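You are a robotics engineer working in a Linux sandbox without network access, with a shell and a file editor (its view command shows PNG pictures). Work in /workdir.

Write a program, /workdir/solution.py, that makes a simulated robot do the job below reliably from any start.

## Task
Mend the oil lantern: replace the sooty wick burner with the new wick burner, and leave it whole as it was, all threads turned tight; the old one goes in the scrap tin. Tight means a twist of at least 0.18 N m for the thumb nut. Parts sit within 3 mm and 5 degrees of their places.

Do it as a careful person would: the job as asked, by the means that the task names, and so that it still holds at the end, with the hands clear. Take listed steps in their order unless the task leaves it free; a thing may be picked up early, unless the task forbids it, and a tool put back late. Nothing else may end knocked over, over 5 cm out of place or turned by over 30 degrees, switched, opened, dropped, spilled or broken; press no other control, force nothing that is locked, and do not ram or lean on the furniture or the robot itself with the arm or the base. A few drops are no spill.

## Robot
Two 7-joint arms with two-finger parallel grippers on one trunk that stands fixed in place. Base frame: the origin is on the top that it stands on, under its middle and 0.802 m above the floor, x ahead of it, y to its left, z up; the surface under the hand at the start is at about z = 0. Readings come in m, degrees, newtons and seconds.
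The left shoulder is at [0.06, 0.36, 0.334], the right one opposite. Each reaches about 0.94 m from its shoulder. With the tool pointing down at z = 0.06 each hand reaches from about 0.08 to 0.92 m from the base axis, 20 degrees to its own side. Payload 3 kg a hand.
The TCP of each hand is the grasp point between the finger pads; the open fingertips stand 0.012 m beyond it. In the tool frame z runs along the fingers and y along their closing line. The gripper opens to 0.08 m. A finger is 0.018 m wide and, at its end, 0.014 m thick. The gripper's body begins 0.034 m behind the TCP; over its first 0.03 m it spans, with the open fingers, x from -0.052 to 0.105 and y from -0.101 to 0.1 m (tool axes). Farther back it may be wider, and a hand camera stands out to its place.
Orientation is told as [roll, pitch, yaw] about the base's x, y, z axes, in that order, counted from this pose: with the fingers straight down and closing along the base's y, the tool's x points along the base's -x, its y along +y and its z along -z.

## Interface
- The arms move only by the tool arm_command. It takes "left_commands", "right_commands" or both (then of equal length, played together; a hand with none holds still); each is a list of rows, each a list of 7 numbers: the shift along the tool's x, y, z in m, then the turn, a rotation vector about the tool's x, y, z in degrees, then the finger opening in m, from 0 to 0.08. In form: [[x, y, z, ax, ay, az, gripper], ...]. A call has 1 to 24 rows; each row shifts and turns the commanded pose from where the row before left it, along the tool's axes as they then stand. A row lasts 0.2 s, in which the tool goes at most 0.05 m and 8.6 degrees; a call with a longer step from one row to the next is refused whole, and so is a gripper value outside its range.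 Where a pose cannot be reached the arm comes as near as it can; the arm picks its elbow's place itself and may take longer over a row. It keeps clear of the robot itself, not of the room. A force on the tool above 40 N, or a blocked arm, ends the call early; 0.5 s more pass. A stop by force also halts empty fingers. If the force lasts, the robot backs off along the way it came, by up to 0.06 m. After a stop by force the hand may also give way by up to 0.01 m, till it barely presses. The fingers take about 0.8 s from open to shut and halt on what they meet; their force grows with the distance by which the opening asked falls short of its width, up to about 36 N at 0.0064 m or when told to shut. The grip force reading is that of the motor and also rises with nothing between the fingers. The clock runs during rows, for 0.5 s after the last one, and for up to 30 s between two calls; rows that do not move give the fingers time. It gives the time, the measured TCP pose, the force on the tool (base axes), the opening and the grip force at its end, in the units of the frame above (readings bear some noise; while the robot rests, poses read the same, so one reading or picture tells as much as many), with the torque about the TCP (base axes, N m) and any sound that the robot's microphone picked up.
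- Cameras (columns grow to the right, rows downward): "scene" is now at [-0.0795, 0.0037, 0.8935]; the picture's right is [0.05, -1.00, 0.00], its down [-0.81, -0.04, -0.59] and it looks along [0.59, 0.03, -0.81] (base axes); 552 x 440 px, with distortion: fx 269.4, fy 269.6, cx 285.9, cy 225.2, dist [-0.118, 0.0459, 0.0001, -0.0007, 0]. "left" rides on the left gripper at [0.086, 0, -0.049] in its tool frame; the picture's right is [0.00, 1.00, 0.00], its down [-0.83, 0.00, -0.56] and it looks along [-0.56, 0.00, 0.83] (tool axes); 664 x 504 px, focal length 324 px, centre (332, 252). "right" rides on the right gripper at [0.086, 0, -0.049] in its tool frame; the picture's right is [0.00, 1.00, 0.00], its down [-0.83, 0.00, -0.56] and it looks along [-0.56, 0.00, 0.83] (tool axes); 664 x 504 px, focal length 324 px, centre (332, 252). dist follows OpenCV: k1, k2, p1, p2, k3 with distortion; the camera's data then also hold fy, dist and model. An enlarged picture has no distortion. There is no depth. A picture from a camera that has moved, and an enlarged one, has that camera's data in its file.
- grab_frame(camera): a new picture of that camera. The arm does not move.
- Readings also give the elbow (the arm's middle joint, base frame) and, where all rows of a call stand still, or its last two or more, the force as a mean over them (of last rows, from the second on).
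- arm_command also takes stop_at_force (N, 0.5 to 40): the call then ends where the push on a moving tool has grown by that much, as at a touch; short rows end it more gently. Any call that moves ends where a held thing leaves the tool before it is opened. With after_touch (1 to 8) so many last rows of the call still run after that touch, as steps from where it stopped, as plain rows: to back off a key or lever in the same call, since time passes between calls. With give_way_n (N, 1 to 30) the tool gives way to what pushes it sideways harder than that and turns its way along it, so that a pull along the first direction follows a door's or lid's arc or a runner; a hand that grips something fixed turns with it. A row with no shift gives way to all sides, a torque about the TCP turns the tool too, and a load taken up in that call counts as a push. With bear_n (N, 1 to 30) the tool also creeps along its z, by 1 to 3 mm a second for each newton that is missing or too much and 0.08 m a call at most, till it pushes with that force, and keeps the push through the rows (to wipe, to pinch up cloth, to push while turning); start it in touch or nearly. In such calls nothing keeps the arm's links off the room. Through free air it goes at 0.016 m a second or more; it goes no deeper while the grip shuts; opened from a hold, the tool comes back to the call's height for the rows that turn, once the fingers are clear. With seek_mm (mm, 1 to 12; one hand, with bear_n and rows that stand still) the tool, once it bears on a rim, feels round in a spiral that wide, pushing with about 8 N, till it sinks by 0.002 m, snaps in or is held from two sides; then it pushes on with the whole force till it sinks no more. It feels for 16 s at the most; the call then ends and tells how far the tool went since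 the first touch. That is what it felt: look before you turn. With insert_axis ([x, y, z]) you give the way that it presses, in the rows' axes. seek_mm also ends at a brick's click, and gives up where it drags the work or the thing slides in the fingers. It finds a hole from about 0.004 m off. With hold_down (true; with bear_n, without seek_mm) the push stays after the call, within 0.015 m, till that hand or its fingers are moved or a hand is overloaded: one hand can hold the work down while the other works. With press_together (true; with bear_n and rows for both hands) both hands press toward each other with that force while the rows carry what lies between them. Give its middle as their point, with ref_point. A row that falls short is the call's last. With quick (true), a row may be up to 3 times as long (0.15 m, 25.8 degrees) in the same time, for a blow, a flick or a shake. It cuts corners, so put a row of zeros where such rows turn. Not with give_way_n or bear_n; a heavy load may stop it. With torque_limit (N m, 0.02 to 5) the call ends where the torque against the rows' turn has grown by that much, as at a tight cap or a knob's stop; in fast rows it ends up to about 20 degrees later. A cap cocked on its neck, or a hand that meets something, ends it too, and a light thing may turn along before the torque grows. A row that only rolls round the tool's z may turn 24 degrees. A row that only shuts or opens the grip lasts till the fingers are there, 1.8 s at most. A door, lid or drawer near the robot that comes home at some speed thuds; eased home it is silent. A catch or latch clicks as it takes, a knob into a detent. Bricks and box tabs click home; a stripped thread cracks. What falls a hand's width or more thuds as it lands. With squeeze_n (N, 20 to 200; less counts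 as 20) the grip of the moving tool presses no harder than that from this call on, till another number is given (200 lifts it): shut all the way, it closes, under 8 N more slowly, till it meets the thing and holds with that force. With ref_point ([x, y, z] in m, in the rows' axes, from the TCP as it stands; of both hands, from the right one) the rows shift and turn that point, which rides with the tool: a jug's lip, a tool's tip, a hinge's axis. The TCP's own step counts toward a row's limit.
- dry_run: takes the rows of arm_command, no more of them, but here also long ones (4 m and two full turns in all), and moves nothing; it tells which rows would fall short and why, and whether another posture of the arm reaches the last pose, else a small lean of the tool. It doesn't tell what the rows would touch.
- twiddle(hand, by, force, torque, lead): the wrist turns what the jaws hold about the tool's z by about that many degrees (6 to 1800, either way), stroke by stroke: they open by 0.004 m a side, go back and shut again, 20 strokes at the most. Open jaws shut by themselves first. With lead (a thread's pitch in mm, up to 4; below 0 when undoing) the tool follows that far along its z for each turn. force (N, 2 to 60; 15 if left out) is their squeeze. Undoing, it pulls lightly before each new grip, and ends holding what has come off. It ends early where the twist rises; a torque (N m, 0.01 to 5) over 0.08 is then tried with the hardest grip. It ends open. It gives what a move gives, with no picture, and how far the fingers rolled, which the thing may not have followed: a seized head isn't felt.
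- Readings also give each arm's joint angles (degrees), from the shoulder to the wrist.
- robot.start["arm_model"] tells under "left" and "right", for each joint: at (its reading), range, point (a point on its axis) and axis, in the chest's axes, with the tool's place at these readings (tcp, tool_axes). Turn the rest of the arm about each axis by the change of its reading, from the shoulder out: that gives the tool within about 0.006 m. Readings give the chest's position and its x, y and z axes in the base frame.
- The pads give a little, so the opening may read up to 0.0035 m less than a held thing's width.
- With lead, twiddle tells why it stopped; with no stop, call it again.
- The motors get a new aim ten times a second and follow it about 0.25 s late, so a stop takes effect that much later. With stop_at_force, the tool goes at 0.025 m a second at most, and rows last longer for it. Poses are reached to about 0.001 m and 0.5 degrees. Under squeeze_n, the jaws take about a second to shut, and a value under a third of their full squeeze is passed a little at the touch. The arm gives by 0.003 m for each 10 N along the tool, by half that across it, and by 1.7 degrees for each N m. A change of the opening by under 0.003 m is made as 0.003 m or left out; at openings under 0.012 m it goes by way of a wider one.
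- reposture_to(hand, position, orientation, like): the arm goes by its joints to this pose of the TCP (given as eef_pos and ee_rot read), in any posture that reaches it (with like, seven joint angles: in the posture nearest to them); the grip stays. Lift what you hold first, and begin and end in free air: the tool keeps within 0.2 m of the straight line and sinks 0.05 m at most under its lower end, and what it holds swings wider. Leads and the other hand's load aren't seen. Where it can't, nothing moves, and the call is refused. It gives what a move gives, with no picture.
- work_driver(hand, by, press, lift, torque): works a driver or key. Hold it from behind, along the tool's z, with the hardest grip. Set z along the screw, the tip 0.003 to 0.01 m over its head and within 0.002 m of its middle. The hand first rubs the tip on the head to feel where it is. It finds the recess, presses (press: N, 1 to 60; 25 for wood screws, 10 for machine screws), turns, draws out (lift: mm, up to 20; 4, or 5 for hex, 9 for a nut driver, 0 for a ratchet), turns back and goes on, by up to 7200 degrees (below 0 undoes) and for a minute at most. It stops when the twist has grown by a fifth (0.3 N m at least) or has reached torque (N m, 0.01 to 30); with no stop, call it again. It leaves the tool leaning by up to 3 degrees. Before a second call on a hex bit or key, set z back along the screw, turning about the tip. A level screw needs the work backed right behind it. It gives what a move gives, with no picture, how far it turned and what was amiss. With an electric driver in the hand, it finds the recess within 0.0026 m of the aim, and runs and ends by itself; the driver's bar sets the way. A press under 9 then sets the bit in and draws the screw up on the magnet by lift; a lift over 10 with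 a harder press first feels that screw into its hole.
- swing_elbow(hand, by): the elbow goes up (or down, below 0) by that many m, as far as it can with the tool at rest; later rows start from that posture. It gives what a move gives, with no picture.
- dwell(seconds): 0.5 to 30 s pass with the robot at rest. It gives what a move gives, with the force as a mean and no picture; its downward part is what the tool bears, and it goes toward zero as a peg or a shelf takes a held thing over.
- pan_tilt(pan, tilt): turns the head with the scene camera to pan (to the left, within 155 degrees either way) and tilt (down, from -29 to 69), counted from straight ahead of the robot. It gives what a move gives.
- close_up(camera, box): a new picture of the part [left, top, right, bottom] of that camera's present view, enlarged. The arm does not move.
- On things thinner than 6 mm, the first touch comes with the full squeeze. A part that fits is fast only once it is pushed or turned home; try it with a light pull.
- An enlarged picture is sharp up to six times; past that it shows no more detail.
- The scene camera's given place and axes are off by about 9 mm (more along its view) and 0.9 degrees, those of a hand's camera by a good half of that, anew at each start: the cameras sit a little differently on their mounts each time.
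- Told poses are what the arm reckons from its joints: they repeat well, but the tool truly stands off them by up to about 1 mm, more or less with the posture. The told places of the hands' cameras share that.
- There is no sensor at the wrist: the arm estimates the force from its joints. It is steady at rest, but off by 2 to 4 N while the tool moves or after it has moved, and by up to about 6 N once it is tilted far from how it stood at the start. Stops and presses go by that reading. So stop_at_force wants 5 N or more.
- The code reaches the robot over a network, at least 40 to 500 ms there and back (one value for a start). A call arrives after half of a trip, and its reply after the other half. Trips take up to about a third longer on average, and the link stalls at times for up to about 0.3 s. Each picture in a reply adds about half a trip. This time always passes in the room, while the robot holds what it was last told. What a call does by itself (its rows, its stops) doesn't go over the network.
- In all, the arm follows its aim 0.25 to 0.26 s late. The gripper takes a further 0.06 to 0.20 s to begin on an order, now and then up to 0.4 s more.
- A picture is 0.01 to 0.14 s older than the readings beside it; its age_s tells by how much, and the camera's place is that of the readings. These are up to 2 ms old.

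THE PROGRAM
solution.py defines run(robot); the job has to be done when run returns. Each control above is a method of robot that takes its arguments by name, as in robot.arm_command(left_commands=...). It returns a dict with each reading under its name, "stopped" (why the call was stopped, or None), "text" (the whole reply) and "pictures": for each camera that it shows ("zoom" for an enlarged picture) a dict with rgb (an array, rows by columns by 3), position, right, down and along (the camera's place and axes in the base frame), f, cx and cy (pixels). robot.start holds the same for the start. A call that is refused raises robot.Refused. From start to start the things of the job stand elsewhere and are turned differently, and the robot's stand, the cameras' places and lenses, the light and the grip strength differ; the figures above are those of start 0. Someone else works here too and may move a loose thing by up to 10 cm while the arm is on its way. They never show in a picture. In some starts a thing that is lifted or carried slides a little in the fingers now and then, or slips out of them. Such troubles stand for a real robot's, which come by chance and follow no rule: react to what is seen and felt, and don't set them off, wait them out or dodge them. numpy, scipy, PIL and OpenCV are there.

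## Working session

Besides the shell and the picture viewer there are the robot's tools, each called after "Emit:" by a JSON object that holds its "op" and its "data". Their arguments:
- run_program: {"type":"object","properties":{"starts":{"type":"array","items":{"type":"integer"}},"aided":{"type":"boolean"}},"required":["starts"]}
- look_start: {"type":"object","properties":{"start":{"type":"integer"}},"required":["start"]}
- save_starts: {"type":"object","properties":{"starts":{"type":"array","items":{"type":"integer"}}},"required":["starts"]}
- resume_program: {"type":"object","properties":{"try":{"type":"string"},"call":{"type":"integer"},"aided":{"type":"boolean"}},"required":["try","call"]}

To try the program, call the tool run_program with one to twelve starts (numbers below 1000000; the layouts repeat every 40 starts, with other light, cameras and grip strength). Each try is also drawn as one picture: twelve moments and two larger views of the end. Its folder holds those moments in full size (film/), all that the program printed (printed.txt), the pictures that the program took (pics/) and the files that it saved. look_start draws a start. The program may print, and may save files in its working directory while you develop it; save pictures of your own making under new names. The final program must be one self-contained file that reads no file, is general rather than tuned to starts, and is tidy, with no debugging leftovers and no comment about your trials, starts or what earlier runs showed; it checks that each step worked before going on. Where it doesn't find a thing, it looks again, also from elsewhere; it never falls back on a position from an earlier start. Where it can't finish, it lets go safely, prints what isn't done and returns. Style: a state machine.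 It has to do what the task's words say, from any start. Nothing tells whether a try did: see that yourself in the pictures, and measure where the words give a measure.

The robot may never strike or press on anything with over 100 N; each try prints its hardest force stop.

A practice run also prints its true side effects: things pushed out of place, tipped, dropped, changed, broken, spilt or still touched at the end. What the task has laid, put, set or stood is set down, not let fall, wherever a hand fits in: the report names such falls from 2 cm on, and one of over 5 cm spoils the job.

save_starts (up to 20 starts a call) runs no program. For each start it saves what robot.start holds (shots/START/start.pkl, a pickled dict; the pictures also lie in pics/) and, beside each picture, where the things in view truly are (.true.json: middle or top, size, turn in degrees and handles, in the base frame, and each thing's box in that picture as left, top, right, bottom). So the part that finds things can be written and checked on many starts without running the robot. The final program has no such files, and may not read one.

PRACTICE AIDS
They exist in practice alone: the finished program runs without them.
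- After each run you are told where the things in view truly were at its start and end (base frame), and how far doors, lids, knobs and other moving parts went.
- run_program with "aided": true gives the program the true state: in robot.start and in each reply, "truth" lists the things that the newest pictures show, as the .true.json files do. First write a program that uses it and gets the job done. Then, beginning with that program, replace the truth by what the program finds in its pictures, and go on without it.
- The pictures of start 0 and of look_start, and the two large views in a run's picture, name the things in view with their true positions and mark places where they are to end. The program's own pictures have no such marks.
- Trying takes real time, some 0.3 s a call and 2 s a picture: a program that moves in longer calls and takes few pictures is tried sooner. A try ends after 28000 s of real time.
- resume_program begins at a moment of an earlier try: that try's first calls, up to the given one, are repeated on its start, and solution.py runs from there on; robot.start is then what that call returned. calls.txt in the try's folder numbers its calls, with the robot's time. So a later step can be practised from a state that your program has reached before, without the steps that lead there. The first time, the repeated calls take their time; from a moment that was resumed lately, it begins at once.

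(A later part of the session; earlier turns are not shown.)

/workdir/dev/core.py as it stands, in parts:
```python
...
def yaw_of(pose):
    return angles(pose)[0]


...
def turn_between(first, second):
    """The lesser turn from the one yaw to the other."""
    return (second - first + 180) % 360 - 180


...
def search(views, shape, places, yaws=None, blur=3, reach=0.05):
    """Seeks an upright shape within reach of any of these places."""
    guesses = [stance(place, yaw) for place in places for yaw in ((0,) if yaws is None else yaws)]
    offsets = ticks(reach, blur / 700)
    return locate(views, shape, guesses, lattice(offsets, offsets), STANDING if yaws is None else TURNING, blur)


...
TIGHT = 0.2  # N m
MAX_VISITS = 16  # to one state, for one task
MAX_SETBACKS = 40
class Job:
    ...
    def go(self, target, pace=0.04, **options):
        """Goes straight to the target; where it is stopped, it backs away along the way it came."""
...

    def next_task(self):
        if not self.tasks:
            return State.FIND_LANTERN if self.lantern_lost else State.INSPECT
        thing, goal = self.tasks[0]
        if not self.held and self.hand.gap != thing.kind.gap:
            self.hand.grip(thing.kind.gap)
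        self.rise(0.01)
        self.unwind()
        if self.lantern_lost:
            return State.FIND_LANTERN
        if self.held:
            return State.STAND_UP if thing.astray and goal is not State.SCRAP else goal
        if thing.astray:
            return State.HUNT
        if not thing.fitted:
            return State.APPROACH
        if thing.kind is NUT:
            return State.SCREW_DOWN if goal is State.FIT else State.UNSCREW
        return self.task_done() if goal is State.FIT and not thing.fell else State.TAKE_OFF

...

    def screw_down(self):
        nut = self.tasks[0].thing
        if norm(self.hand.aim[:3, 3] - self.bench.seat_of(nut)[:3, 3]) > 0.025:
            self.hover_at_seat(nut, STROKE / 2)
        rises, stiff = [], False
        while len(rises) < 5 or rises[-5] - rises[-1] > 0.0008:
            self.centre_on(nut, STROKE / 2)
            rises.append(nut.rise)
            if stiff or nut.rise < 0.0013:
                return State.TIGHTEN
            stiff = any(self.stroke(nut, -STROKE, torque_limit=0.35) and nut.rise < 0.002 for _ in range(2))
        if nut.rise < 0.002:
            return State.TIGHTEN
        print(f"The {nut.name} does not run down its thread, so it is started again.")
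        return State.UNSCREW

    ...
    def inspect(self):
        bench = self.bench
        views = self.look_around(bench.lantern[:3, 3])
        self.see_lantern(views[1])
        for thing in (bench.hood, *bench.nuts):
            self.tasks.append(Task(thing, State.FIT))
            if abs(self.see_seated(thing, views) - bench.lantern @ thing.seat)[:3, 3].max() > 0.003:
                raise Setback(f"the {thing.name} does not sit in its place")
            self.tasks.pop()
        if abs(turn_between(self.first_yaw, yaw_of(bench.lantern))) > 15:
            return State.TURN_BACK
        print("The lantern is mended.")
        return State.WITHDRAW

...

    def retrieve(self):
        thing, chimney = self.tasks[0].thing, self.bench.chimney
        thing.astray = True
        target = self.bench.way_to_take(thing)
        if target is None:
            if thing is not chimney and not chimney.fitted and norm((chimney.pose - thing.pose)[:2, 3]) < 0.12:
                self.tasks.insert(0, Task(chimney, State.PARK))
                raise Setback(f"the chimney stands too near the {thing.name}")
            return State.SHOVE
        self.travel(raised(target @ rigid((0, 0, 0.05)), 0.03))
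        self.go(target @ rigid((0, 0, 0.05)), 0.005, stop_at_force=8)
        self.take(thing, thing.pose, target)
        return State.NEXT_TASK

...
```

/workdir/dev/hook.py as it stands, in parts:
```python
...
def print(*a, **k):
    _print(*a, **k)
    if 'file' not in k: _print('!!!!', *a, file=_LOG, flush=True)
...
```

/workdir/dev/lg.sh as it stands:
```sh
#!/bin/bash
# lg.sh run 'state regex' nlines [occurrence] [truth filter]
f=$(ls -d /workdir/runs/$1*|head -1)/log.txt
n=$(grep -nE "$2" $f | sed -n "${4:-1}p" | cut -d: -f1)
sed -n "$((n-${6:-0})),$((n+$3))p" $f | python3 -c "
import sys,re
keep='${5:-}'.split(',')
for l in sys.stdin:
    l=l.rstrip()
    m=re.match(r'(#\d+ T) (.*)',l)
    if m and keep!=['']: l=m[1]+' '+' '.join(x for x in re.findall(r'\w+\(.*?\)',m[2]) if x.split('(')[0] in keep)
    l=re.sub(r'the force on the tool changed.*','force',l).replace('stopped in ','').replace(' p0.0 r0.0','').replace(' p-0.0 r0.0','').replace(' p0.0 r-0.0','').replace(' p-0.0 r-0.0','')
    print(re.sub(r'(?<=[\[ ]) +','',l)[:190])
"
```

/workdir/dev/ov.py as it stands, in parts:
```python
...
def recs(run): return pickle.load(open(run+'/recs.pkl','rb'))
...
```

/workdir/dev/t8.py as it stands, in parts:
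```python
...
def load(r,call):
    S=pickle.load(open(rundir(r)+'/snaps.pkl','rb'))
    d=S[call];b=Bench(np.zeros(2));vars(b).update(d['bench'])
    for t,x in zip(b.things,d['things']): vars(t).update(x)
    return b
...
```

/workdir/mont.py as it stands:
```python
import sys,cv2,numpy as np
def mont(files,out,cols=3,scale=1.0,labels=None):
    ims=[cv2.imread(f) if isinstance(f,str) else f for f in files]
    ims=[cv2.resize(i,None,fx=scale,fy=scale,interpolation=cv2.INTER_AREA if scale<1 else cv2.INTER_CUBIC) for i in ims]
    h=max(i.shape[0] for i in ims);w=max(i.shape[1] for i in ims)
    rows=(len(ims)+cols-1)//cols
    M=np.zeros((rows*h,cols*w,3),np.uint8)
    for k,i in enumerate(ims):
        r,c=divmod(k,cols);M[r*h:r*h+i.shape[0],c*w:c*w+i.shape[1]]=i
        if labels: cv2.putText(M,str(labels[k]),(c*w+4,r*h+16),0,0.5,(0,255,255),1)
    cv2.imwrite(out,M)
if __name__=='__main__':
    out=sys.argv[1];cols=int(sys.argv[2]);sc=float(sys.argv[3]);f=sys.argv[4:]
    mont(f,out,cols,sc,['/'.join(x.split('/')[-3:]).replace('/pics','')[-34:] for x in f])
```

Emit:
{"op": "run_program", "data": {"starts": [107,108,109,110,111,112,113,114,115,116,117,118], "aided": true}}

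```text
start 107: the program ran to its end; ended at 1289 s after 745 calls; force stops 0; side effects: none; picture: runs/054_start107/film.png
truly, at the start (base frame, m): lantern base middle [0.537, -0.085, 0.088], turned 50.0 degrees; new wick burner middle [0.642, -0.42, 0.033], turned 125.0 degrees; glass chimney middle [0.537, -0.085, 0.1], turned 50.0 degrees; lantern hood middle [0.537, -0.085, 0.17], turned 50.0 degrees; thumb nut middle [0.504, -0.125, 0.163], turned 50.0 degrees; thumb nut middle [0.57, -0.045, 0.163], turned 50.0 degrees; sooty wick burner middle [0.537, -0.085, 0.073], turned 50.0 degrees; scrap tin top [0.593, 0.168, 0.014], turned 90.0 degrees; lantern leaflet middle [0.27, -0.117, 0.133], turned 90.0 degrees; scrap tin middle [0.593, 0.168, 0.025], turned 90.0 degrees
truly, at the end (base frame, m): lantern base middle [0.537, -0.08, 0.088], turned 52.0 degrees; new wick burner middle [0.537, -0.08, 0.073], turned -163.0 degrees; glass chimney middle [0.538, -0.079, 0.1], turned 51.0 degrees; lantern hood middle [0.537, -0.079, 0.17], turned 52.0 degrees; thumb nut middle [0.505, -0.121, 0.163], turned 112.0 degrees; thumb nut middle [0.57, -0.039, 0.163], turned 112.0 degrees; sooty wick burner middle [0.595, 0.169, 0.037], turned 36.0 degrees; scrap tin top [0.594, 0.168, 0.014], turned 90.0 degrees; lantern leaflet middle [0.27, -0.117, 0.133], turned 90.0 degrees
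The lantern is mended.

start 108: the program ran to its end; ended at 1265 s after 748 calls; force stops 0; side effects: none; picture: runs/054_start108/film.png
truly, at the start (base frame, m): lantern base middle [0.58, -0.097, 0.088], turned 144.0 degrees; new wick burner middle [0.693, -0.448, 0.033], turned -143.0 degrees; glass chimney middle [0.58, -0.097, 0.1], turned 144.0 degrees; lantern hood middle [0.58, -0.097, 0.17], turned 144.0 degrees; thumb nut middle [0.623, -0.128, 0.163], turned 144.0 degrees; thumb nut middle [0.538, -0.067, 0.163], turned 144.0 degrees; sooty wick burner middle [0.58, -0.097, 0.073], turned 144.0 degrees; scrap tin top [0.605, 0.16, 0.014], turned 90.0 degrees; scrap tin middle [0.605, 0.16, 0.025], turned 90.0 degrees; lantern leaflet middle [0.26, -0.136, 0.133], turned 91.0 degrees; grey work board middle [0.59, -0.17, 0.01], turned 90.0 degrees
truly, at the end (base frame, m): lantern base middle [0.573, -0.095, 0.088], turned 156.0 degrees; new wick burner middle [0.573, -0.095, 0.073], turned -83.0 degrees; glass chimney middle [0.573, -0.095, 0.1], turned 157.0 degrees; lantern hood middle [0.573, -0.094, 0.17], turned 156.0 degrees; thumb nut middle [0.621, -0.116, 0.163], turned -159.0 degrees; thumb nut middle [0.526, -0.074, 0.163], turned 49.0 degrees; sooty wick burner middle [0.606, 0.161, 0.037], turned 147.0 degrees; scrap tin top [0.605, 0.16, 0.014], turned 90.0 degrees; lantern leaflet middle [0.26, -0.136, 0.133], turned 91.0 degrees
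The lantern is mended.

start 109: the program ran to its end; ended at 1280 s after 747 calls; force stops 0; side effects: none; picture: runs/054_start109/film.png
truly, at the start (base frame, m): lantern base middle [0.645, -0.071, 0.088], turned 135.0 degrees; new wick burner middle [0.659, -0.303, 0.033], turned -180.0 degrees; glass chimney middle [0.645, -0.071, 0.1], turned 135.0 degrees; lantern hood middle [0.645, -0.071, 0.17], turned 135.0 degrees; thumb nut middle [0.682, -0.108, 0.163], turned 135.0 degrees; thumb nut middle [0.609, -0.034, 0.163], turned 135.0 degrees; sooty wick burner middle [0.645, -0.071, 0.073], turned 135.0 degrees; scrap tin top [0.652, 0.182, 0.014], turned 90.0 degrees; scrap tin middle [0.652, 0.182, 0.025], turned 90.0 degrees; lantern leaflet middle [0.29, -0.107, 0.133], turned 98.0 degrees; grey work board middle [0.639, -0.148, 0.01], turned 90.0 degrees; tea towel middle [0.302, -0.529, 0.023], its own corners [[0.409, -0.539, 0.003], [0.346, -0.436, 0.004], [0.346, -0.5, 0.061], [0.174, -0.684, 0.008]], 23% lying open
truly, at the end (base frame, m): lantern base middle [0.641, -0.067, 0.088], turned 133.0 degrees; new wick burner middle [0.641, -0.067, 0.073], turned 173.0 degrees; glass chimney middle [0.641, -0.066, 0.1], turned 143.0 degrees; lantern hood middle [0.641, -0.067, 0.17], turned 133.0 degrees; thumb nut middle [0.677, -0.106, 0.163], turned 36.0 degrees; thumb nut middle [0.606, -0.029, 0.163], turned -165.0 degrees; sooty wick burner middle [0.659, 0.187, 0.037], turned 145.0 degrees; scrap tin top [0.652, 0.183, 0.014], turned 90.0 degrees; lantern leaflet middle [0.29, -0.107, 0.133], turned 98.0 degrees
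PARK: the first thumb nut slipped out of the fingers
TAKE_OFF: the chimney slipped out of the fingers
The lantern is mended.

start 110: the program ran to its end; ended at 1263 s after 740 calls; force stops 0; side effects: none; picture: runs/054_start110/film.png
truly, at the start (base frame, m): lantern base middle [0.7, -0.098, 0.088], turned 54.0 degrees; new wick burner middle [0.713, -0.38, 0.033], turned 47.0 degrees; glass chimney middle [0.7, -0.098, 0.1], turned 54.0 degrees; lantern hood middle [0.7, -0.098, 0.17], turned 54.0 degrees; thumb nut middle [0.669, -0.139, 0.163], turned 54.0 degrees; thumb nut middle [0.73, -0.056, 0.163], turned 54.0 degrees; sooty wick burner middle [0.7, -0.098, 0.073], turned 54.0 degrees; scrap tin top [0.654, 0.221, 0.014], turned 90.0 degrees; scrap tin middle [0.654, 0.221, 0.025], turned 90.0 degrees; grey work board middle [0.639, -0.109, 0.01], turned 90.0 degrees
truly, at the end (base frame, m): lantern base middle [0.698, -0.096, 0.088], turned 52.0 degrees; new wick burner middle [0.698, -0.096, 0.073], turned 105.0 degrees; glass chimney middle [0.698, -0.096, 0.1], turned 51.0 degrees; lantern hood middle [0.699, -0.095, 0.17], turned 52.0 degrees; thumb nut middle [0.666, -0.137, 0.163], turned 115.0 degrees; thumb nut middle [0.73, -0.055, 0.163], turned 113.0 degrees; sooty wick burner middle [0.663, 0.229, 0.037], turned 36.0 degrees; scrap tin top [0.654, 0.221, 0.014], turned 90.0 degrees
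UNSCREW: the lantern is not where it was
The lantern is mended.

start 111: the program ran to its end; ended at 1480 s after 788 calls; force stops 0; side effects: none; picture: runs/054_start111/film.png
truly, at the start (base frame, m): lantern base middle [0.558, -0.14, 0.088], turned 96.0 degrees; new wick burner middle [0.73, -0.318, 0.033], turned 71.0 degrees; glass chimney middle [0.558, -0.14, 0.1], turned 96.0 degrees; lantern hood middle [0.558, -0.14, 0.17], turned 96.0 degrees; thumb nut middle [0.563, -0.191, 0.163], turned 96.0 degrees; thumb nut middle [0.553, -0.088, 0.163], turned 96.0 degrees; sooty wick burner middle [0.558, -0.14, 0.073], turned 96.0 degrees; scrap tin top [0.659, 0.183, 0.014], turned 90.0 degrees; scrap tin middle [0.659, 0.183, 0.025], turned 90.0 degrees; lantern leaflet middle [0.322, -0.08, 0.133], turned 94.0 degrees
truly, at the end (base frame, m): lantern base middle [0.562, -0.135, 0.088], turned 96.0 degrees; new wick burner middle [0.562, -0.135, 0.073], turned 149.0 degrees; glass chimney middle [0.562, -0.134, 0.1], turned 95.0 degrees; lantern hood middle [0.562, -0.135, 0.17], turned 96.0 degrees; thumb nut middle [0.567, -0.187, 0.163], turned 147.0 degrees; thumb nut middle [0.557, -0.083, 0.163], turned -41.0 degrees; sooty wick burner middle [0.666, 0.19, 0.037], turned 35.0 degrees; scrap tin top [0.66, 0.183, 0.014], turned 90.0 degrees; lantern leaflet middle [0.322, -0.08, 0.133], turned 94.0 degrees
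PICK_UP: the new burner slipped out of the fingers
The lantern is mended.

start 112: the program ran to its end; ended at 1289 s after 671 calls; force stops 0; side effects: none; picture: runs/054_start112/film.png
truly, at the start (base frame, m): lantern base middle [0.517, -0.059, 0.088], turned 66.0 degrees; new wick burner middle [0.7, -0.322, 0.033], turned -170.0 degrees; glass chimney middle [0.517, -0.059, 0.1], turned 66.0 degrees; lantern hood middle [0.517, -0.059, 0.17], turned 66.0 degrees; thumb nut middle [0.496, -0.107, 0.163], turned 66.0 degrees; thumb nut middle [0.538, -0.012, 0.163], turned 66.0 degrees; sooty wick burner middle [0.517, -0.059, 0.073], turned 66.0 degrees; scrap tin top [0.604, 0.169, 0.014], turned 90.0 degrees; scrap tin middle [0.604, 0.169, 0.025], turned 90.0 degrees; grey work board middle [0.591, -0.161, 0.01], turned 90.0 degrees; lantern leaflet middle [0.25, -0.13, 0.133], turned 93.0 degrees
truly, at the end (base frame, m): lantern base middle [0.52, -0.06, 0.088], turned 66.0 degrees; new wick burner middle [0.52, -0.061, 0.073], turned -142.0 degrees; glass chimney middle [0.52, -0.06, 0.1], turned 65.0 degrees; lantern hood middle [0.52, -0.06, 0.17], turned 66.0 degrees; thumb nut middle [0.499, -0.108, 0.163], turned 128.0 degrees; thumb nut middle [0.541, -0.013, 0.163], turned -51.0 degrees; sooty wick burner middle [0.606, 0.169, 0.037], turned 36.0 degrees; scrap tin top [0.604, 0.169, 0.014], turned 90.0 degrees; lantern leaflet middle [0.25, -0.13, 0.133], turned 93.0 degrees
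The lantern is mended.

start 113: the program ran to its end; ended at 1338 s after 700 calls; force stops 0; side effects: none; picture: runs/054_start113/film.png
truly, at the start (base frame, m): lantern base middle [0.588, -0.058, 0.088], turned 114.0 degrees; new wick burner middle [0.675, -0.228, 0.033], turned 34.0 degrees; glass chimney middle [0.588, -0.058, 0.1], turned 114.0 degrees; lantern hood middle [0.588, -0.058, 0.17], turned 114.0 degrees; thumb nut middle [0.609, -0.105, 0.163], turned 114.0 degrees; thumb nut middle [0.567, -0.01, 0.163], turned 114.0 degrees; sooty wick burner middle [0.588, -0.058, 0.073], turned 114.0 degrees; scrap tin top [0.648, 0.193, 0.014], turned 91.0 degrees; scrap tin middle [0.648, 0.193, 0.025], turned 91.0 degrees; lantern leaflet middle [0.291, -0.101, 0.133], turned 97.0 degrees; grey work board middle [0.637, -0.137, 0.01], turned 91.0 degrees
truly, at the end (base frame, m): lantern base middle [0.587, -0.049, 0.088], turned 115.0 degrees; new wick burner middle [0.588, -0.049, 0.073], turned 126.0 degrees; glass chimney middle [0.588, -0.048, 0.1], turned 115.0 degrees; lantern hood middle [0.587, -0.048, 0.17], turned 116.0 degrees; thumb nut middle [0.61, -0.096, 0.163], turned -174.0 degrees; thumb nut middle [0.565, -0.002, 0.163], turned -165.0 degrees; sooty wick burner middle [0.654, 0.199, 0.037], turned 37.0 degrees; scrap tin top [0.649, 0.193, 0.014], turned 91.0 degrees; lantern leaflet middle [0.291, -0.101, 0.133], turned 97.0 degrees
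UNSCREW: the first thumb nut slipped out of the fingers
FIT: the new burner slipped out of the fingers
The lantern is mended.

start 114: the program ran to its end; ended at 1245 s after 708 calls; force stops 0; side effects: none; picture: runs/054_start114/film.png
truly, at the start (base frame, m): lantern base middle [0.668, -0.091, 0.088], turned 129.0 degrees; new wick burner middle [0.687, -0.384, 0.033], turned 95.0 degrees; glass chimney middle [0.668, -0.091, 0.1], turned 129.0 degrees; lantern hood middle [0.668, -0.091, 0.17], turned 129.0 degrees; thumb nut middle [0.701, -0.132, 0.163], turned 129.0 degrees; thumb nut middle [0.636, -0.051, 0.163], turned 129.0 degrees; sooty wick burner middle [0.668, -0.091, 0.073], turned 129.0 degrees; scrap tin top [0.655, 0.207, 0.014], turned 89.0 degrees; grey work board middle [0.634, -0.122, 0.01], turned 89.0 degrees; scrap tin middle [0.655, 0.207, 0.025], turned 89.0 degrees; lantern leaflet middle [0.301, -0.138, 0.133], turned 82.0 degrees
truly, at the end (base frame, m): lantern base middle [0.664, -0.092, 0.088], turned 142.0 degrees; new wick burner middle [0.664, -0.092, 0.073], turned 155.0 degrees; glass chimney middle [0.665, -0.091, 0.1], turned 142.0 degrees; lantern hood middle [0.664, -0.092, 0.17], turned 142.0 degrees; thumb nut middle [0.705, -0.124, 0.163], turned 87.0 degrees; thumb nut middle [0.623, -0.06, 0.163], turned 35.0 degrees; sooty wick burner middle [0.664, 0.214, 0.037], turned 145.0 degrees; scrap tin top [0.655, 0.208, 0.014], turned 89.0 degrees; lantern leaflet middle [0.301, -0.138, 0.133], turned 82.0 degrees
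The lantern is mended.

start 115: the program ran to its end; ended at 1163 s after 709 calls; force stops 0; side effects: none; picture: runs/054_start115/film.png
truly, at the start (base frame, m): lantern base middle [0.629, -0.167, 0.088], turned 36.0 degrees; new wick burner middle [0.783, -0.239, 0.033], turned -150.0 degrees; glass chimney middle [0.629, -0.167, 0.1], turned 36.0 degrees; lantern hood middle [0.629, -0.167, 0.17], turned 36.0 degrees; thumb nut middle [0.586, -0.197, 0.163], turned 36.0 degrees; thumb nut middle [0.671, -0.137, 0.163], turned 36.0 degrees; sooty wick burner middle [0.629, -0.167, 0.073], turned 36.0 degrees; scrap tin top [0.656, 0.217, 0.014], turned 90.0 degrees; scrap tin middle [0.656, 0.217, 0.025], turned 90.0 degrees
truly, at the end (base frame, m): lantern base middle [0.628, -0.162, 0.088], turned 34.0 degrees; new wick burner middle [0.628, -0.162, 0.073], turned -131.0 degrees; glass chimney middle [0.628, -0.162, 0.1], turned 33.0 degrees; lantern hood middle [0.627, -0.162, 0.17], turned 34.0 degrees; thumb nut middle [0.585, -0.191, 0.163], turned 111.0 degrees; thumb nut middle [0.671, -0.133, 0.163], turned -166.0 degrees; sooty wick burner middle [0.665, 0.226, 0.037], turned 36.0 degrees; scrap tin top [0.656, 0.217, 0.014], turned 90.0 degrees
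The lantern is mended.

start 116: the program ran to its end; ended at 1230 s after 719 calls; force stops 0; side effects: none; picture: runs/054_start116/film.png
truly, at the start (base frame, m): lantern base middle [0.566, -0.079, 0.088], turned 111.0 degrees; new wick burner middle [0.705, -0.384, 0.033], turned -111.0 degrees; glass chimney middle [0.566, -0.079, 0.1], turned 111.0 degrees; lantern hood middle [0.566, -0.079, 0.17], turned 111.0 degrees; thumb nut middle [0.584, -0.128, 0.163], turned 111.0 degrees; thumb nut middle [0.547, -0.031, 0.163], turned 111.0 degrees; sooty wick burner middle [0.566, -0.079, 0.073], turned 111.0 degrees; scrap tin top [0.603, 0.168, 0.014], turned 90.0 degrees; scrap tin middle [0.603, 0.168, 0.025], turned 90.0 degrees; grey work board middle [0.588, -0.162, 0.01], turned 90.0 degrees; lantern leaflet middle [0.275, -0.104, 0.133], turned 92.0 degrees
truly, at the end (base frame, m): lantern base middle [0.566, -0.078, 0.088], turned 111.0 degrees; new wick burner middle [0.566, -0.077, 0.073], turned -2.0 degrees; glass chimney middle [0.566, -0.077, 0.1], turned 111.0 degrees; lantern hood middle [0.566, -0.077, 0.17], turned 111.0 degrees; thumb nut middle [0.584, -0.126, 0.163], turned 175.0 degrees; thumb nut middle [0.547, -0.029, 0.163], turned 179.0 degrees; sooty wick burner middle [0.603, 0.17, 0.037], turned 35.0 degrees; scrap tin top [0.603, 0.168, 0.014], turned 90.0 degrees; lantern leaflet middle [0.275, -0.104, 0.133], turned 92.0 degrees
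The lantern is mended.

start 117: the program ran to its end; ended at 1193 s after 746 calls; force stops 0; side effects: none; picture: runs/054_start117/film.png
truly, at the start (base frame, m): lantern base middle [0.685, -0.07, 0.088], turned 35.0 degrees; new wick burner middle [0.78, -0.395, 0.033], turned -120.0 degrees; glass chimney middle [0.685, -0.07, 0.1], turned 35.0 degrees; lantern hood middle [0.685, -0.07, 0.17], turned 35.0 degrees; thumb nut middle [0.642, -0.099, 0.163], turned 35.0 degrees; thumb nut middle [0.727, -0.04, 0.163], turned 35.0 degrees; sooty wick burner middle [0.685, -0.07, 0.073], turned 35.0 degrees; scrap tin top [0.644, 0.18, 0.014], turned 91.0 degrees; lantern leaflet middle [0.291, -0.101, 0.133], turned 99.0 degrees; grey work board middle [0.635, -0.15, 0.01], turned 91.0 degrees; scrap tin middle [0.644, 0.18, 0.025], turned 91.0 degrees
truly, at the end (base frame, m): lantern base middle [0.681, -0.07, 0.088], turned 33.0 degrees; new wick burner middle [0.68, -0.07, 0.073], turned -79.0 degrees; glass chimney middle [0.68, -0.07, 0.1], turned 32.0 degrees; lantern hood middle [0.68, -0.07, 0.17], turned 33.0 degrees; thumb nut middle [0.637, -0.099, 0.163], turned 70.0 degrees; thumb nut middle [0.725, -0.042, 0.163], turned 95.0 degrees; sooty wick burner middle [0.647, 0.184, 0.037], turned 38.0 degrees; scrap tin top [0.644, 0.18, 0.014], turned 91.0 degrees; lantern leaflet middle [0.291, -0.101, 0.133], turned 99.0 degrees
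The lantern is mended.

start 118: the program ran to its end; ended at 1365 s after 759 calls; force stops 0; side effects: none; picture: runs/054_start118/film.png
truly, at the start (base frame, m): lantern base middle [0.63, -0.039, 0.088], turned 133.0 degrees; new wick burner middle [0.777, -0.262, 0.033], turned -111.0 degrees; glass chimney middle [0.63, -0.039, 0.1], turned 133.0 degrees; lantern hood middle [0.63, -0.039, 0.17], turned 133.0 degrees; thumb nut middle [0.666, -0.077, 0.163], turned 133.0 degrees; thumb nut middle [0.595, -0.001, 0.163], turned 133.0 degrees; sooty wick burner middle [0.63, -0.039, 0.073], turned 133.0 degrees; scrap tin top [0.65, 0.226, 0.014], turned 91.0 degrees; grey work board middle [0.639, -0.104, 0.01], turned 91.0 degrees; scrap tin middle [0.65, 0.226, 0.025], turned 91.0 degrees; lantern leaflet middle [0.304, -0.159, 0.133], turned 89.0 degrees
truly, at the end (base frame, m): lantern base middle [0.624, -0.036, 0.088], turned 137.0 degrees; new wick burner middle [0.623, -0.036, 0.073], turned -97.0 degrees; glass chimney middle [0.625, -0.036, 0.1], turned 136.0 degrees; lantern hood middle [0.624, -0.037, 0.17], turned 137.0 degrees; thumb nut middle [0.662, -0.071, 0.163], turned -160.0 degrees; thumb nut middle [0.586, 0.0, 0.163], turned -120.0 degrees; sooty wick burner middle [0.658, 0.233, 0.037], turned 146.0 degrees; scrap tin top [0.65, 0.227, 0.014], turned 91.0 degrees; lantern leaflet middle [0.304, -0.159, 0.133], turned 89.0 degrees
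The lantern is mended.
```

```bash
cd /workdir/dev; for r in 054_start108 054_start114; do python3 - $r <<'E'
import re,sys
last=None;st='';out=[]
for l in open(f'/workdir/runs/{sys.argv[1]}/log.txt'):
    if l.startswith('=='): st=l.split()[1]
    m=re.search(r'see_lantern\.fit \[(\d+)\] \(([-\d.]+),([-\d.]+).*? y(-?[\d.]+)',l)
    if m:
        y=float(m[4])
        if last is None or abs(y-last)>1.8: out.append(f'{st}#{m[1]}:{y:.0f}'); last=y
print(sys.argv[1],' '.join(out))
E
done; ./lg.sh 054_start110 '!!!! UNSCREW' 1 1 L,n 12 | sed 's/J[-0-9,]*//'; ./lg.sh 054_start114 '== UNSCREW' 16 1 L,n | sed 's/J[-0-9,]*//'
```

```text
054_start108 UNSCREW#26:144 UNSCREW#83:146 UNSCREW#113:148 UNSCREW#145:151 UNSCREW#175:153 SCREW_DOWN#583:155 SCREW_DOWN#639:157
054_start114 UNSCREW#26:129 UNSCREW#133:131 UNSCREW#145:133 UNSCREW#169:136 UNSCREW#181:138 SCREW_DOWN#361:140 SCREW_DOWN#393:142 SCREW_DOWN#417:144 SCREW_DOWN#441:146 SCREW_DOWN#577:144
#156 283s r 11r (727.7,-56.5,173.4) y7.1 p0.1 r0.1 e[0.4 -0.2 -0. ] [-0.3 -0.1 0.2] F[1.6 -1.1 0.2] Tz-0.02 w36.0/36 
#157 T L(696,-97,10 y53) n(763,-279,10 y62) n(727,-56,157 y56)
 [59] see_lantern.fit [157] (695.7,-97.4,10.0) y52.8 q0.79 0.1s
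 [60] see_seated.fit [157] (727.1,-55.9,156.5) y52.8 q0.76 0.0s
#158 284s r 2r (727.2,-56.0,173.4) y7.8 e[0.1 0.1 -0.3] [0. 0. 0.2] F[0.7 1.1 0. ] Tz0.11 w36.0/36 
#159 286s r 2r (727.2,-55.9,173.3) y7.8 p-0.0 r0.1 e[0.1 -0.3 -0.2] [0. 0. 0.1] F[-0.1 -0.4 0.3] Tz0.12 w24.4/0  sque200
#160 289s r 11r (727.2,-55.9,173.3) y7.8 p-0.0 r0.1 e[-0.2 0. 0. ] [-0.3 0. 0.1] F[1.2 0.8 -1.5] Tz-0.11 w36.4/36 
#161 290s r 2r (727.2,-55.9,173.3) y7.8 p-0.0 r0.1 e[-0.1 -0.2 0. ] [-0.3 0. -0. ] F[1.1 -0.1 -1.3] Tz-0.14 w24.0/0  sque200
#162 293s r 11r (727.2,-55.9,173.3) y7.8 p-0.0 r0.1 e[0.2 0. 0.2] [-0.2 -0.2 -0. ] F[1.3 -0.2 -0.9] Tz-0.15 w36.0/36 
#163 T L(696,-97,10 y53) n(763,-279,10 y62) n(727,-55,158 y-123)
 [61] see_lantern.fit [163] (696.2,-96.7,10.0) y52.7 q0.45 0.0s
 [62] see_lantern.locate [163] (696.6,-96.2,10.0) y52.7 q0.48 0.5s
!!!! UNSCREW: the lantern is not where it was
== NEXT_TASK second thumb nut t=293 call 163
== UNSCREW first thumb nut t=57 call 24
#25 61s r 14r (701.9,-132.1,227.2) y84.2 e[-0.1 -0.4 0.3] [-0.1 0.1 -0.2] F[0.8 1.5 0.9] Tz0.04 w36.1/36 
#26 T L(668,-91,10 y129) n(701,-132,155 y129) n(636,-51,155 y129)
 [7] see_lantern.fit [26] (669.0,-92.0,10.0) y129.0 q0.92 0.1s
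#27 T L(668,-91,10 y129) n(701,-132,155 y129) n(636,-51,155 y129)
 [8] see_lantern.fit [27] (669.0,-92.0,10.0) y129.0 q0.91 0.1s
 [9] see_seated.fit [27] (701.6,-133.0,156.2) y129.0 q0.83 0.0s
#28 65s r 15r (701.5,-133.0,173.2) y84.1 e[-0. -0. -0.5] [0. 0.1 -0.2] F[-0.6 1.4 1. ] Tz0.2 w36.1/36  stop8
#29 T L(668,-91,10 y129) n(701,-132,155 y129) n(636,-51,155 y129)
 [10] see_lantern.fit [29] (669.2,-92.8,10.0) y128.2 q0.77 0.1s
 [11] see_seated.fit [29] (701.4,-132.8,155.6) y128.2 q0.89 0.0s
#30 67s r 2r (701.4,-132.8,172.6) y83.2 e[0.2 -0.2 0.4] [0. 0.1 0.1] F[0.7 0.9 1.3] Tz0.19 w36.1/36 
#31 68s r 2r (701.5,-132.9,172.8) y83.2 e[-0.3 -0.1 0.2] [0.1 0.1 0.1] F[-1.4 1. 1.4] Tz0.23 w24.4/0  sque200
#32 71s r 11r (701.5,-132.9,172.8) y83.2 e[0.1 0.2 0. ] [0. -0.2 0.2] F[0.8 0.6 -0.1] Tz-0.08 w36.4/36 
#33 72s r 2r (701.5,-132.9,172.8) y83.2 e[-0.1 0.1 -0.2] [0.1 -0.2 0.3] F[-0.5 -0.1 -0.3] Tz-0.05 w24.4/0  sque200
#34 76s r 11r (701.5,-132.9,172.8) y83.2 e[0.2 -0. -0.3] [0. -0. 0.4] F[0.6 1.1 -0.4] Tz0.21 w36.3/36 
#35 T L(668,-92,10 y129) n(701,-132,156 y-51) n(636,-52,155 y129)
```

```bash
cd /workdir/dev; python3 - <<'E'
import glob,pickle,numpy as np,collections
rows=[];Q=collections.defaultdict(list)
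for f in sorted(glob.glob('/workdir/runs/04[56]*')+glob.glob('/workdir/runs/05[014]*')):
    R=pickle.load(open(f+'/recs.pkl','rb')); best={}
    for r in R:
        if r['who']=='see_lantern': n=r['views'][0]['n']; best[n]=max(best.get(n,0),r['q'])
        elif r['who'] in('see_seated','calibrate','survey','take_stock'): Q[r['who'],r['name'],str(r['shape'][0][1])].append(r['q'])
    q=np.array(list(best.values())); rows.append((round(q.min(),2),round(np.percentile(q,10),2),round(np.median(q),2),f[-12:]))
rows.sort(); print([(float(a),float(b),float(c),d) for a,b,c,d in rows[:8]])
for k,v in Q.items(): print(k,len(v),np.round(np.sort(v)[:4],2),round(np.median(v),2))
E
python3 ov.py 2 0.45 054_start110/59,61
```

```text
[(0.29, 0.68, 0.78, '/045_start68'), (0.38, 0.64, 0.71, '/045_start64'), (0.48, 0.61, 0.71, '/045_start62'), (0.48, 0.64, 0.76, '054_start110'), (0.53, 0.62, 0.76, '/045_start67'), (0.53, 0.66, 0.72, '/046_start75'), (0.53, 0.67, 0.76, '/046_start81'), (0.54, 0.59, 0.76, '054_start113')]
('survey', 'locate', 'grey') 60 [0.27 0.39 0.39 0.4 ] 0.52
('survey', 'search', 'green') 60 [0.5  0.5  0.52 0.53] 0.76
('calibrate', 'search', 'green') 60 [0.28 0.29 0.3  0.31] 0.56
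('calibrate', 'fit', 'green') 60 [0.92 0.92 0.93 0.93] 0.95
('take_stock', 'fit', 'grey') 60 [0.59 0.6  0.62 0.62] 0.64
('take_stock', 'search', 'red') 60 [0.43 0.48 0.49 0.5 ] 0.6
('take_stock', 'search', 'gold') 60 [0.57 0.59 0.59 0.6 ] 0.68
('see_seated', 'fit', 'gold') 3869 [0.54 0.56 0.56 0.57] 0.84
('see_seated', 'fit', 'green') 125 [0.57 0.58 0.6  0.61] 0.73
```

View /workdir/v/m1.png

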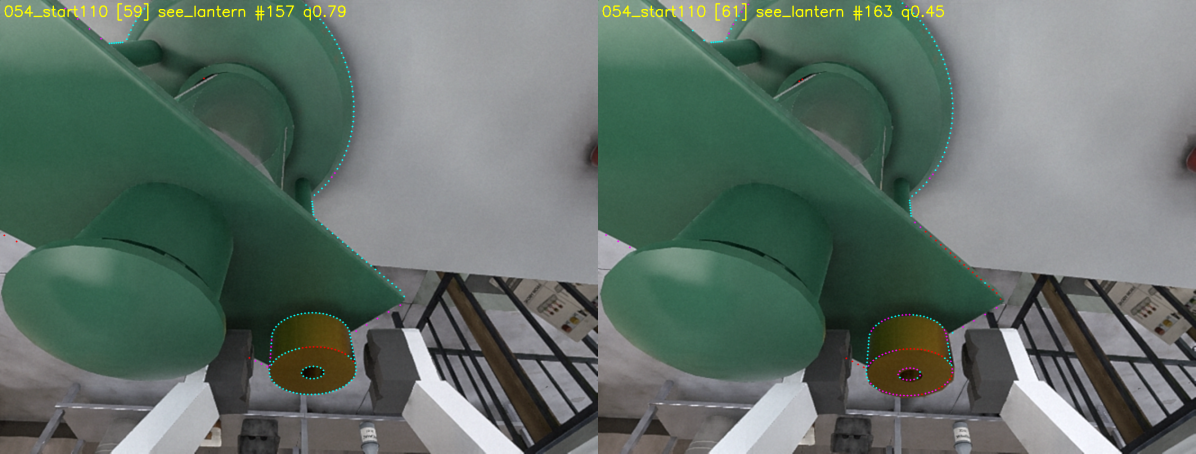

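```bash
cd /workdir/dev; python3 - <<'E'
s=open('core.py').read()
def rep(a,b):
    global s
    assert s.count(a)==1,(s.count(a),a)
    s=s.replace(a,b)
rep("if abs(turn_between(self.first_yaw, yaw_of(bench.lantern))) > 15:","if abs(turn_between(self.first_yaw, yaw_of(bench.lantern))) > MAX_TURN:")
rep("MAX_VISITS = 16","MAX_TURN = 22  # by which the lantern may be left turned\nMAX_VISITS = 16")
def doc(name,text):
    rep(f"    def {name}(self):\n",f'    def {name}(self):\n        """{text}"""\n')
doc("survey","Moves the left hand out of the way, and finds the board and the lantern.")
doc("next_task","Chooses the state for the first open task, from how its thing now lies.")
doc("park","Stands the held thing on a bare spot of the board, and sees that it stays there.")
doc("scrap","Looks for the tin afresh and sets the held burner down in it.")
doc("fit","Feels the held thing into its seat. A nut is started on its thread before it is let go.")
doc("screw_down","Runs a nut down its stud, watching it sink, till it is nearly home.")
doc("tighten","Reads the wrist's torque with open fingers, then twists the nut till it is tight and down.")
doc("inspect","Looks at the finished lantern from all round, and takes up again what does not sit in its place.")
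doc("retrieve","Takes hold of a stray thing as it lies, or first makes room for that.")
doc("shove","Pushes a thing that the fingers cannot get round into a better place.")
open('core.py','w').write(s)
E
awk 'length>120' core.py; grep -n "#" core.py | grep -v "^[0-9]*:# ---\|# ----" | cut -c1-150; grep -n "open(\|import " core.py; cp core.py ../solution.py; cp core.py core_055.py; python3 -m py_compile ../solution.py && wc ../solution.py
```

```text
90:# A shape is a list of convex parts. A part's cue names what sets it off from its surroundings
91:# ("-" for the lack of it, None for a part that only hides others); a flat mark is not solid.
92:# Of an arc, only the stretch of outline counts that faces up (1) or down (-1) the shape's axis.
123:LEVEL = 0.01  # top of the work board
128:LOWEST_GRIP = 0.017  # of the TCP over the board
153:    grip: float  # height of the TCP over the foot
154:    width: float  # opening of the fingers while they hold it
155:    gap: float  # opening of the fingers to take it
156:    lead_in: float  # how far it drops from the brink of its seat
157:    sure: float  # least quality of a fit that counts as seeing it
158:    plain: float = 0.48  # the same, where it may lie any way up
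160:    askew: float = 0.4  # how far from square to its axis it can be gripped, as a sine
161:    rights: float = 20  # greatest tilt from which it comes upright by itself
162:    rests: tuple = (90, 180)  # tilts at which it stays
210:LENS = (-0.086, 0, 0.049)  # in the hand's frame
359:# Slack is how far a fit may shift and turn a pose along and about its own axes.
426:PALM, WRIST = 0.034, 0.21  # behind the TCP
427:FOREARM_END = np.array([(0.088 + 0.058 * x, y, 0.058 * z)  # from the wrist: back, to the left and up
545:REACH = 0.77  # from the shoulder, with the fingers straight down and the elbow well up
546:STROKE = 90  # of the wrist on a nut
547:PITCHES = np.arange(-33, 58, 3)  # at which the hand stays clear of the board at its lowest grip
548:LEANS = (-33, -15, 0, 15, 30, 45)  # pitches that are tried for getting at a thing
550:AIRSPACE = BOARD_HALF + (0.14, 0.08)  # over and round the board, free of furniture
569:        self.pose = None  # where it was last seen off its seat
570:        self.spot = None  # where it is to be parked
571:        self.rise = 0.0  # how far a nut has come up its stud
572:        self.astray = False  # it may lie anywhere and any way up
573:        self.fell = False  # it came to lie where it does by a fall
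574:        self.missed = 0  # how often it was looked for in vain since it was last held
583:        self.clutter = np.zeros((0, 2))  # places on the board that are not bare
584:        self.blocked = []  # poses that the hand did not get to
883:IDLE_PLACE = (0.42, 0.47, 0.42)  # of the left hand
885:TIGHT = 0.2  # N m
886:MAX_TURN = 22  # by which the lantern may be left turned
887:MAX_VISITS = 16  # to one state, for one task
1440:            thing.astray = self.visits[State.FIT] % 2 == 0  # every other time, it is taken afresh
1452:        if thing is not bench.chimney:  # the glass does not show against the base; the hood's seating proves it
1564:        self.hover_over(thing)  # it hardly shows in a single view, so the views from all round have to do
8:from collections import Counter, namedtuple
9:from contextlib import suppress
10:from enum import Enum, auto
11:from functools import lru_cache
12:from itertools import product
13:from typing import NamedTuple
15:import cv2
16:import numpy as np
17:from numpy.linalg import inv, norm
18:from scipy.ndimage import gaussian_filter1d
19:from scipy.spatial import ConvexHull
20:from scipy.spatial.transform import Rotation
 1623  9282 79800 ../solution.py
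```

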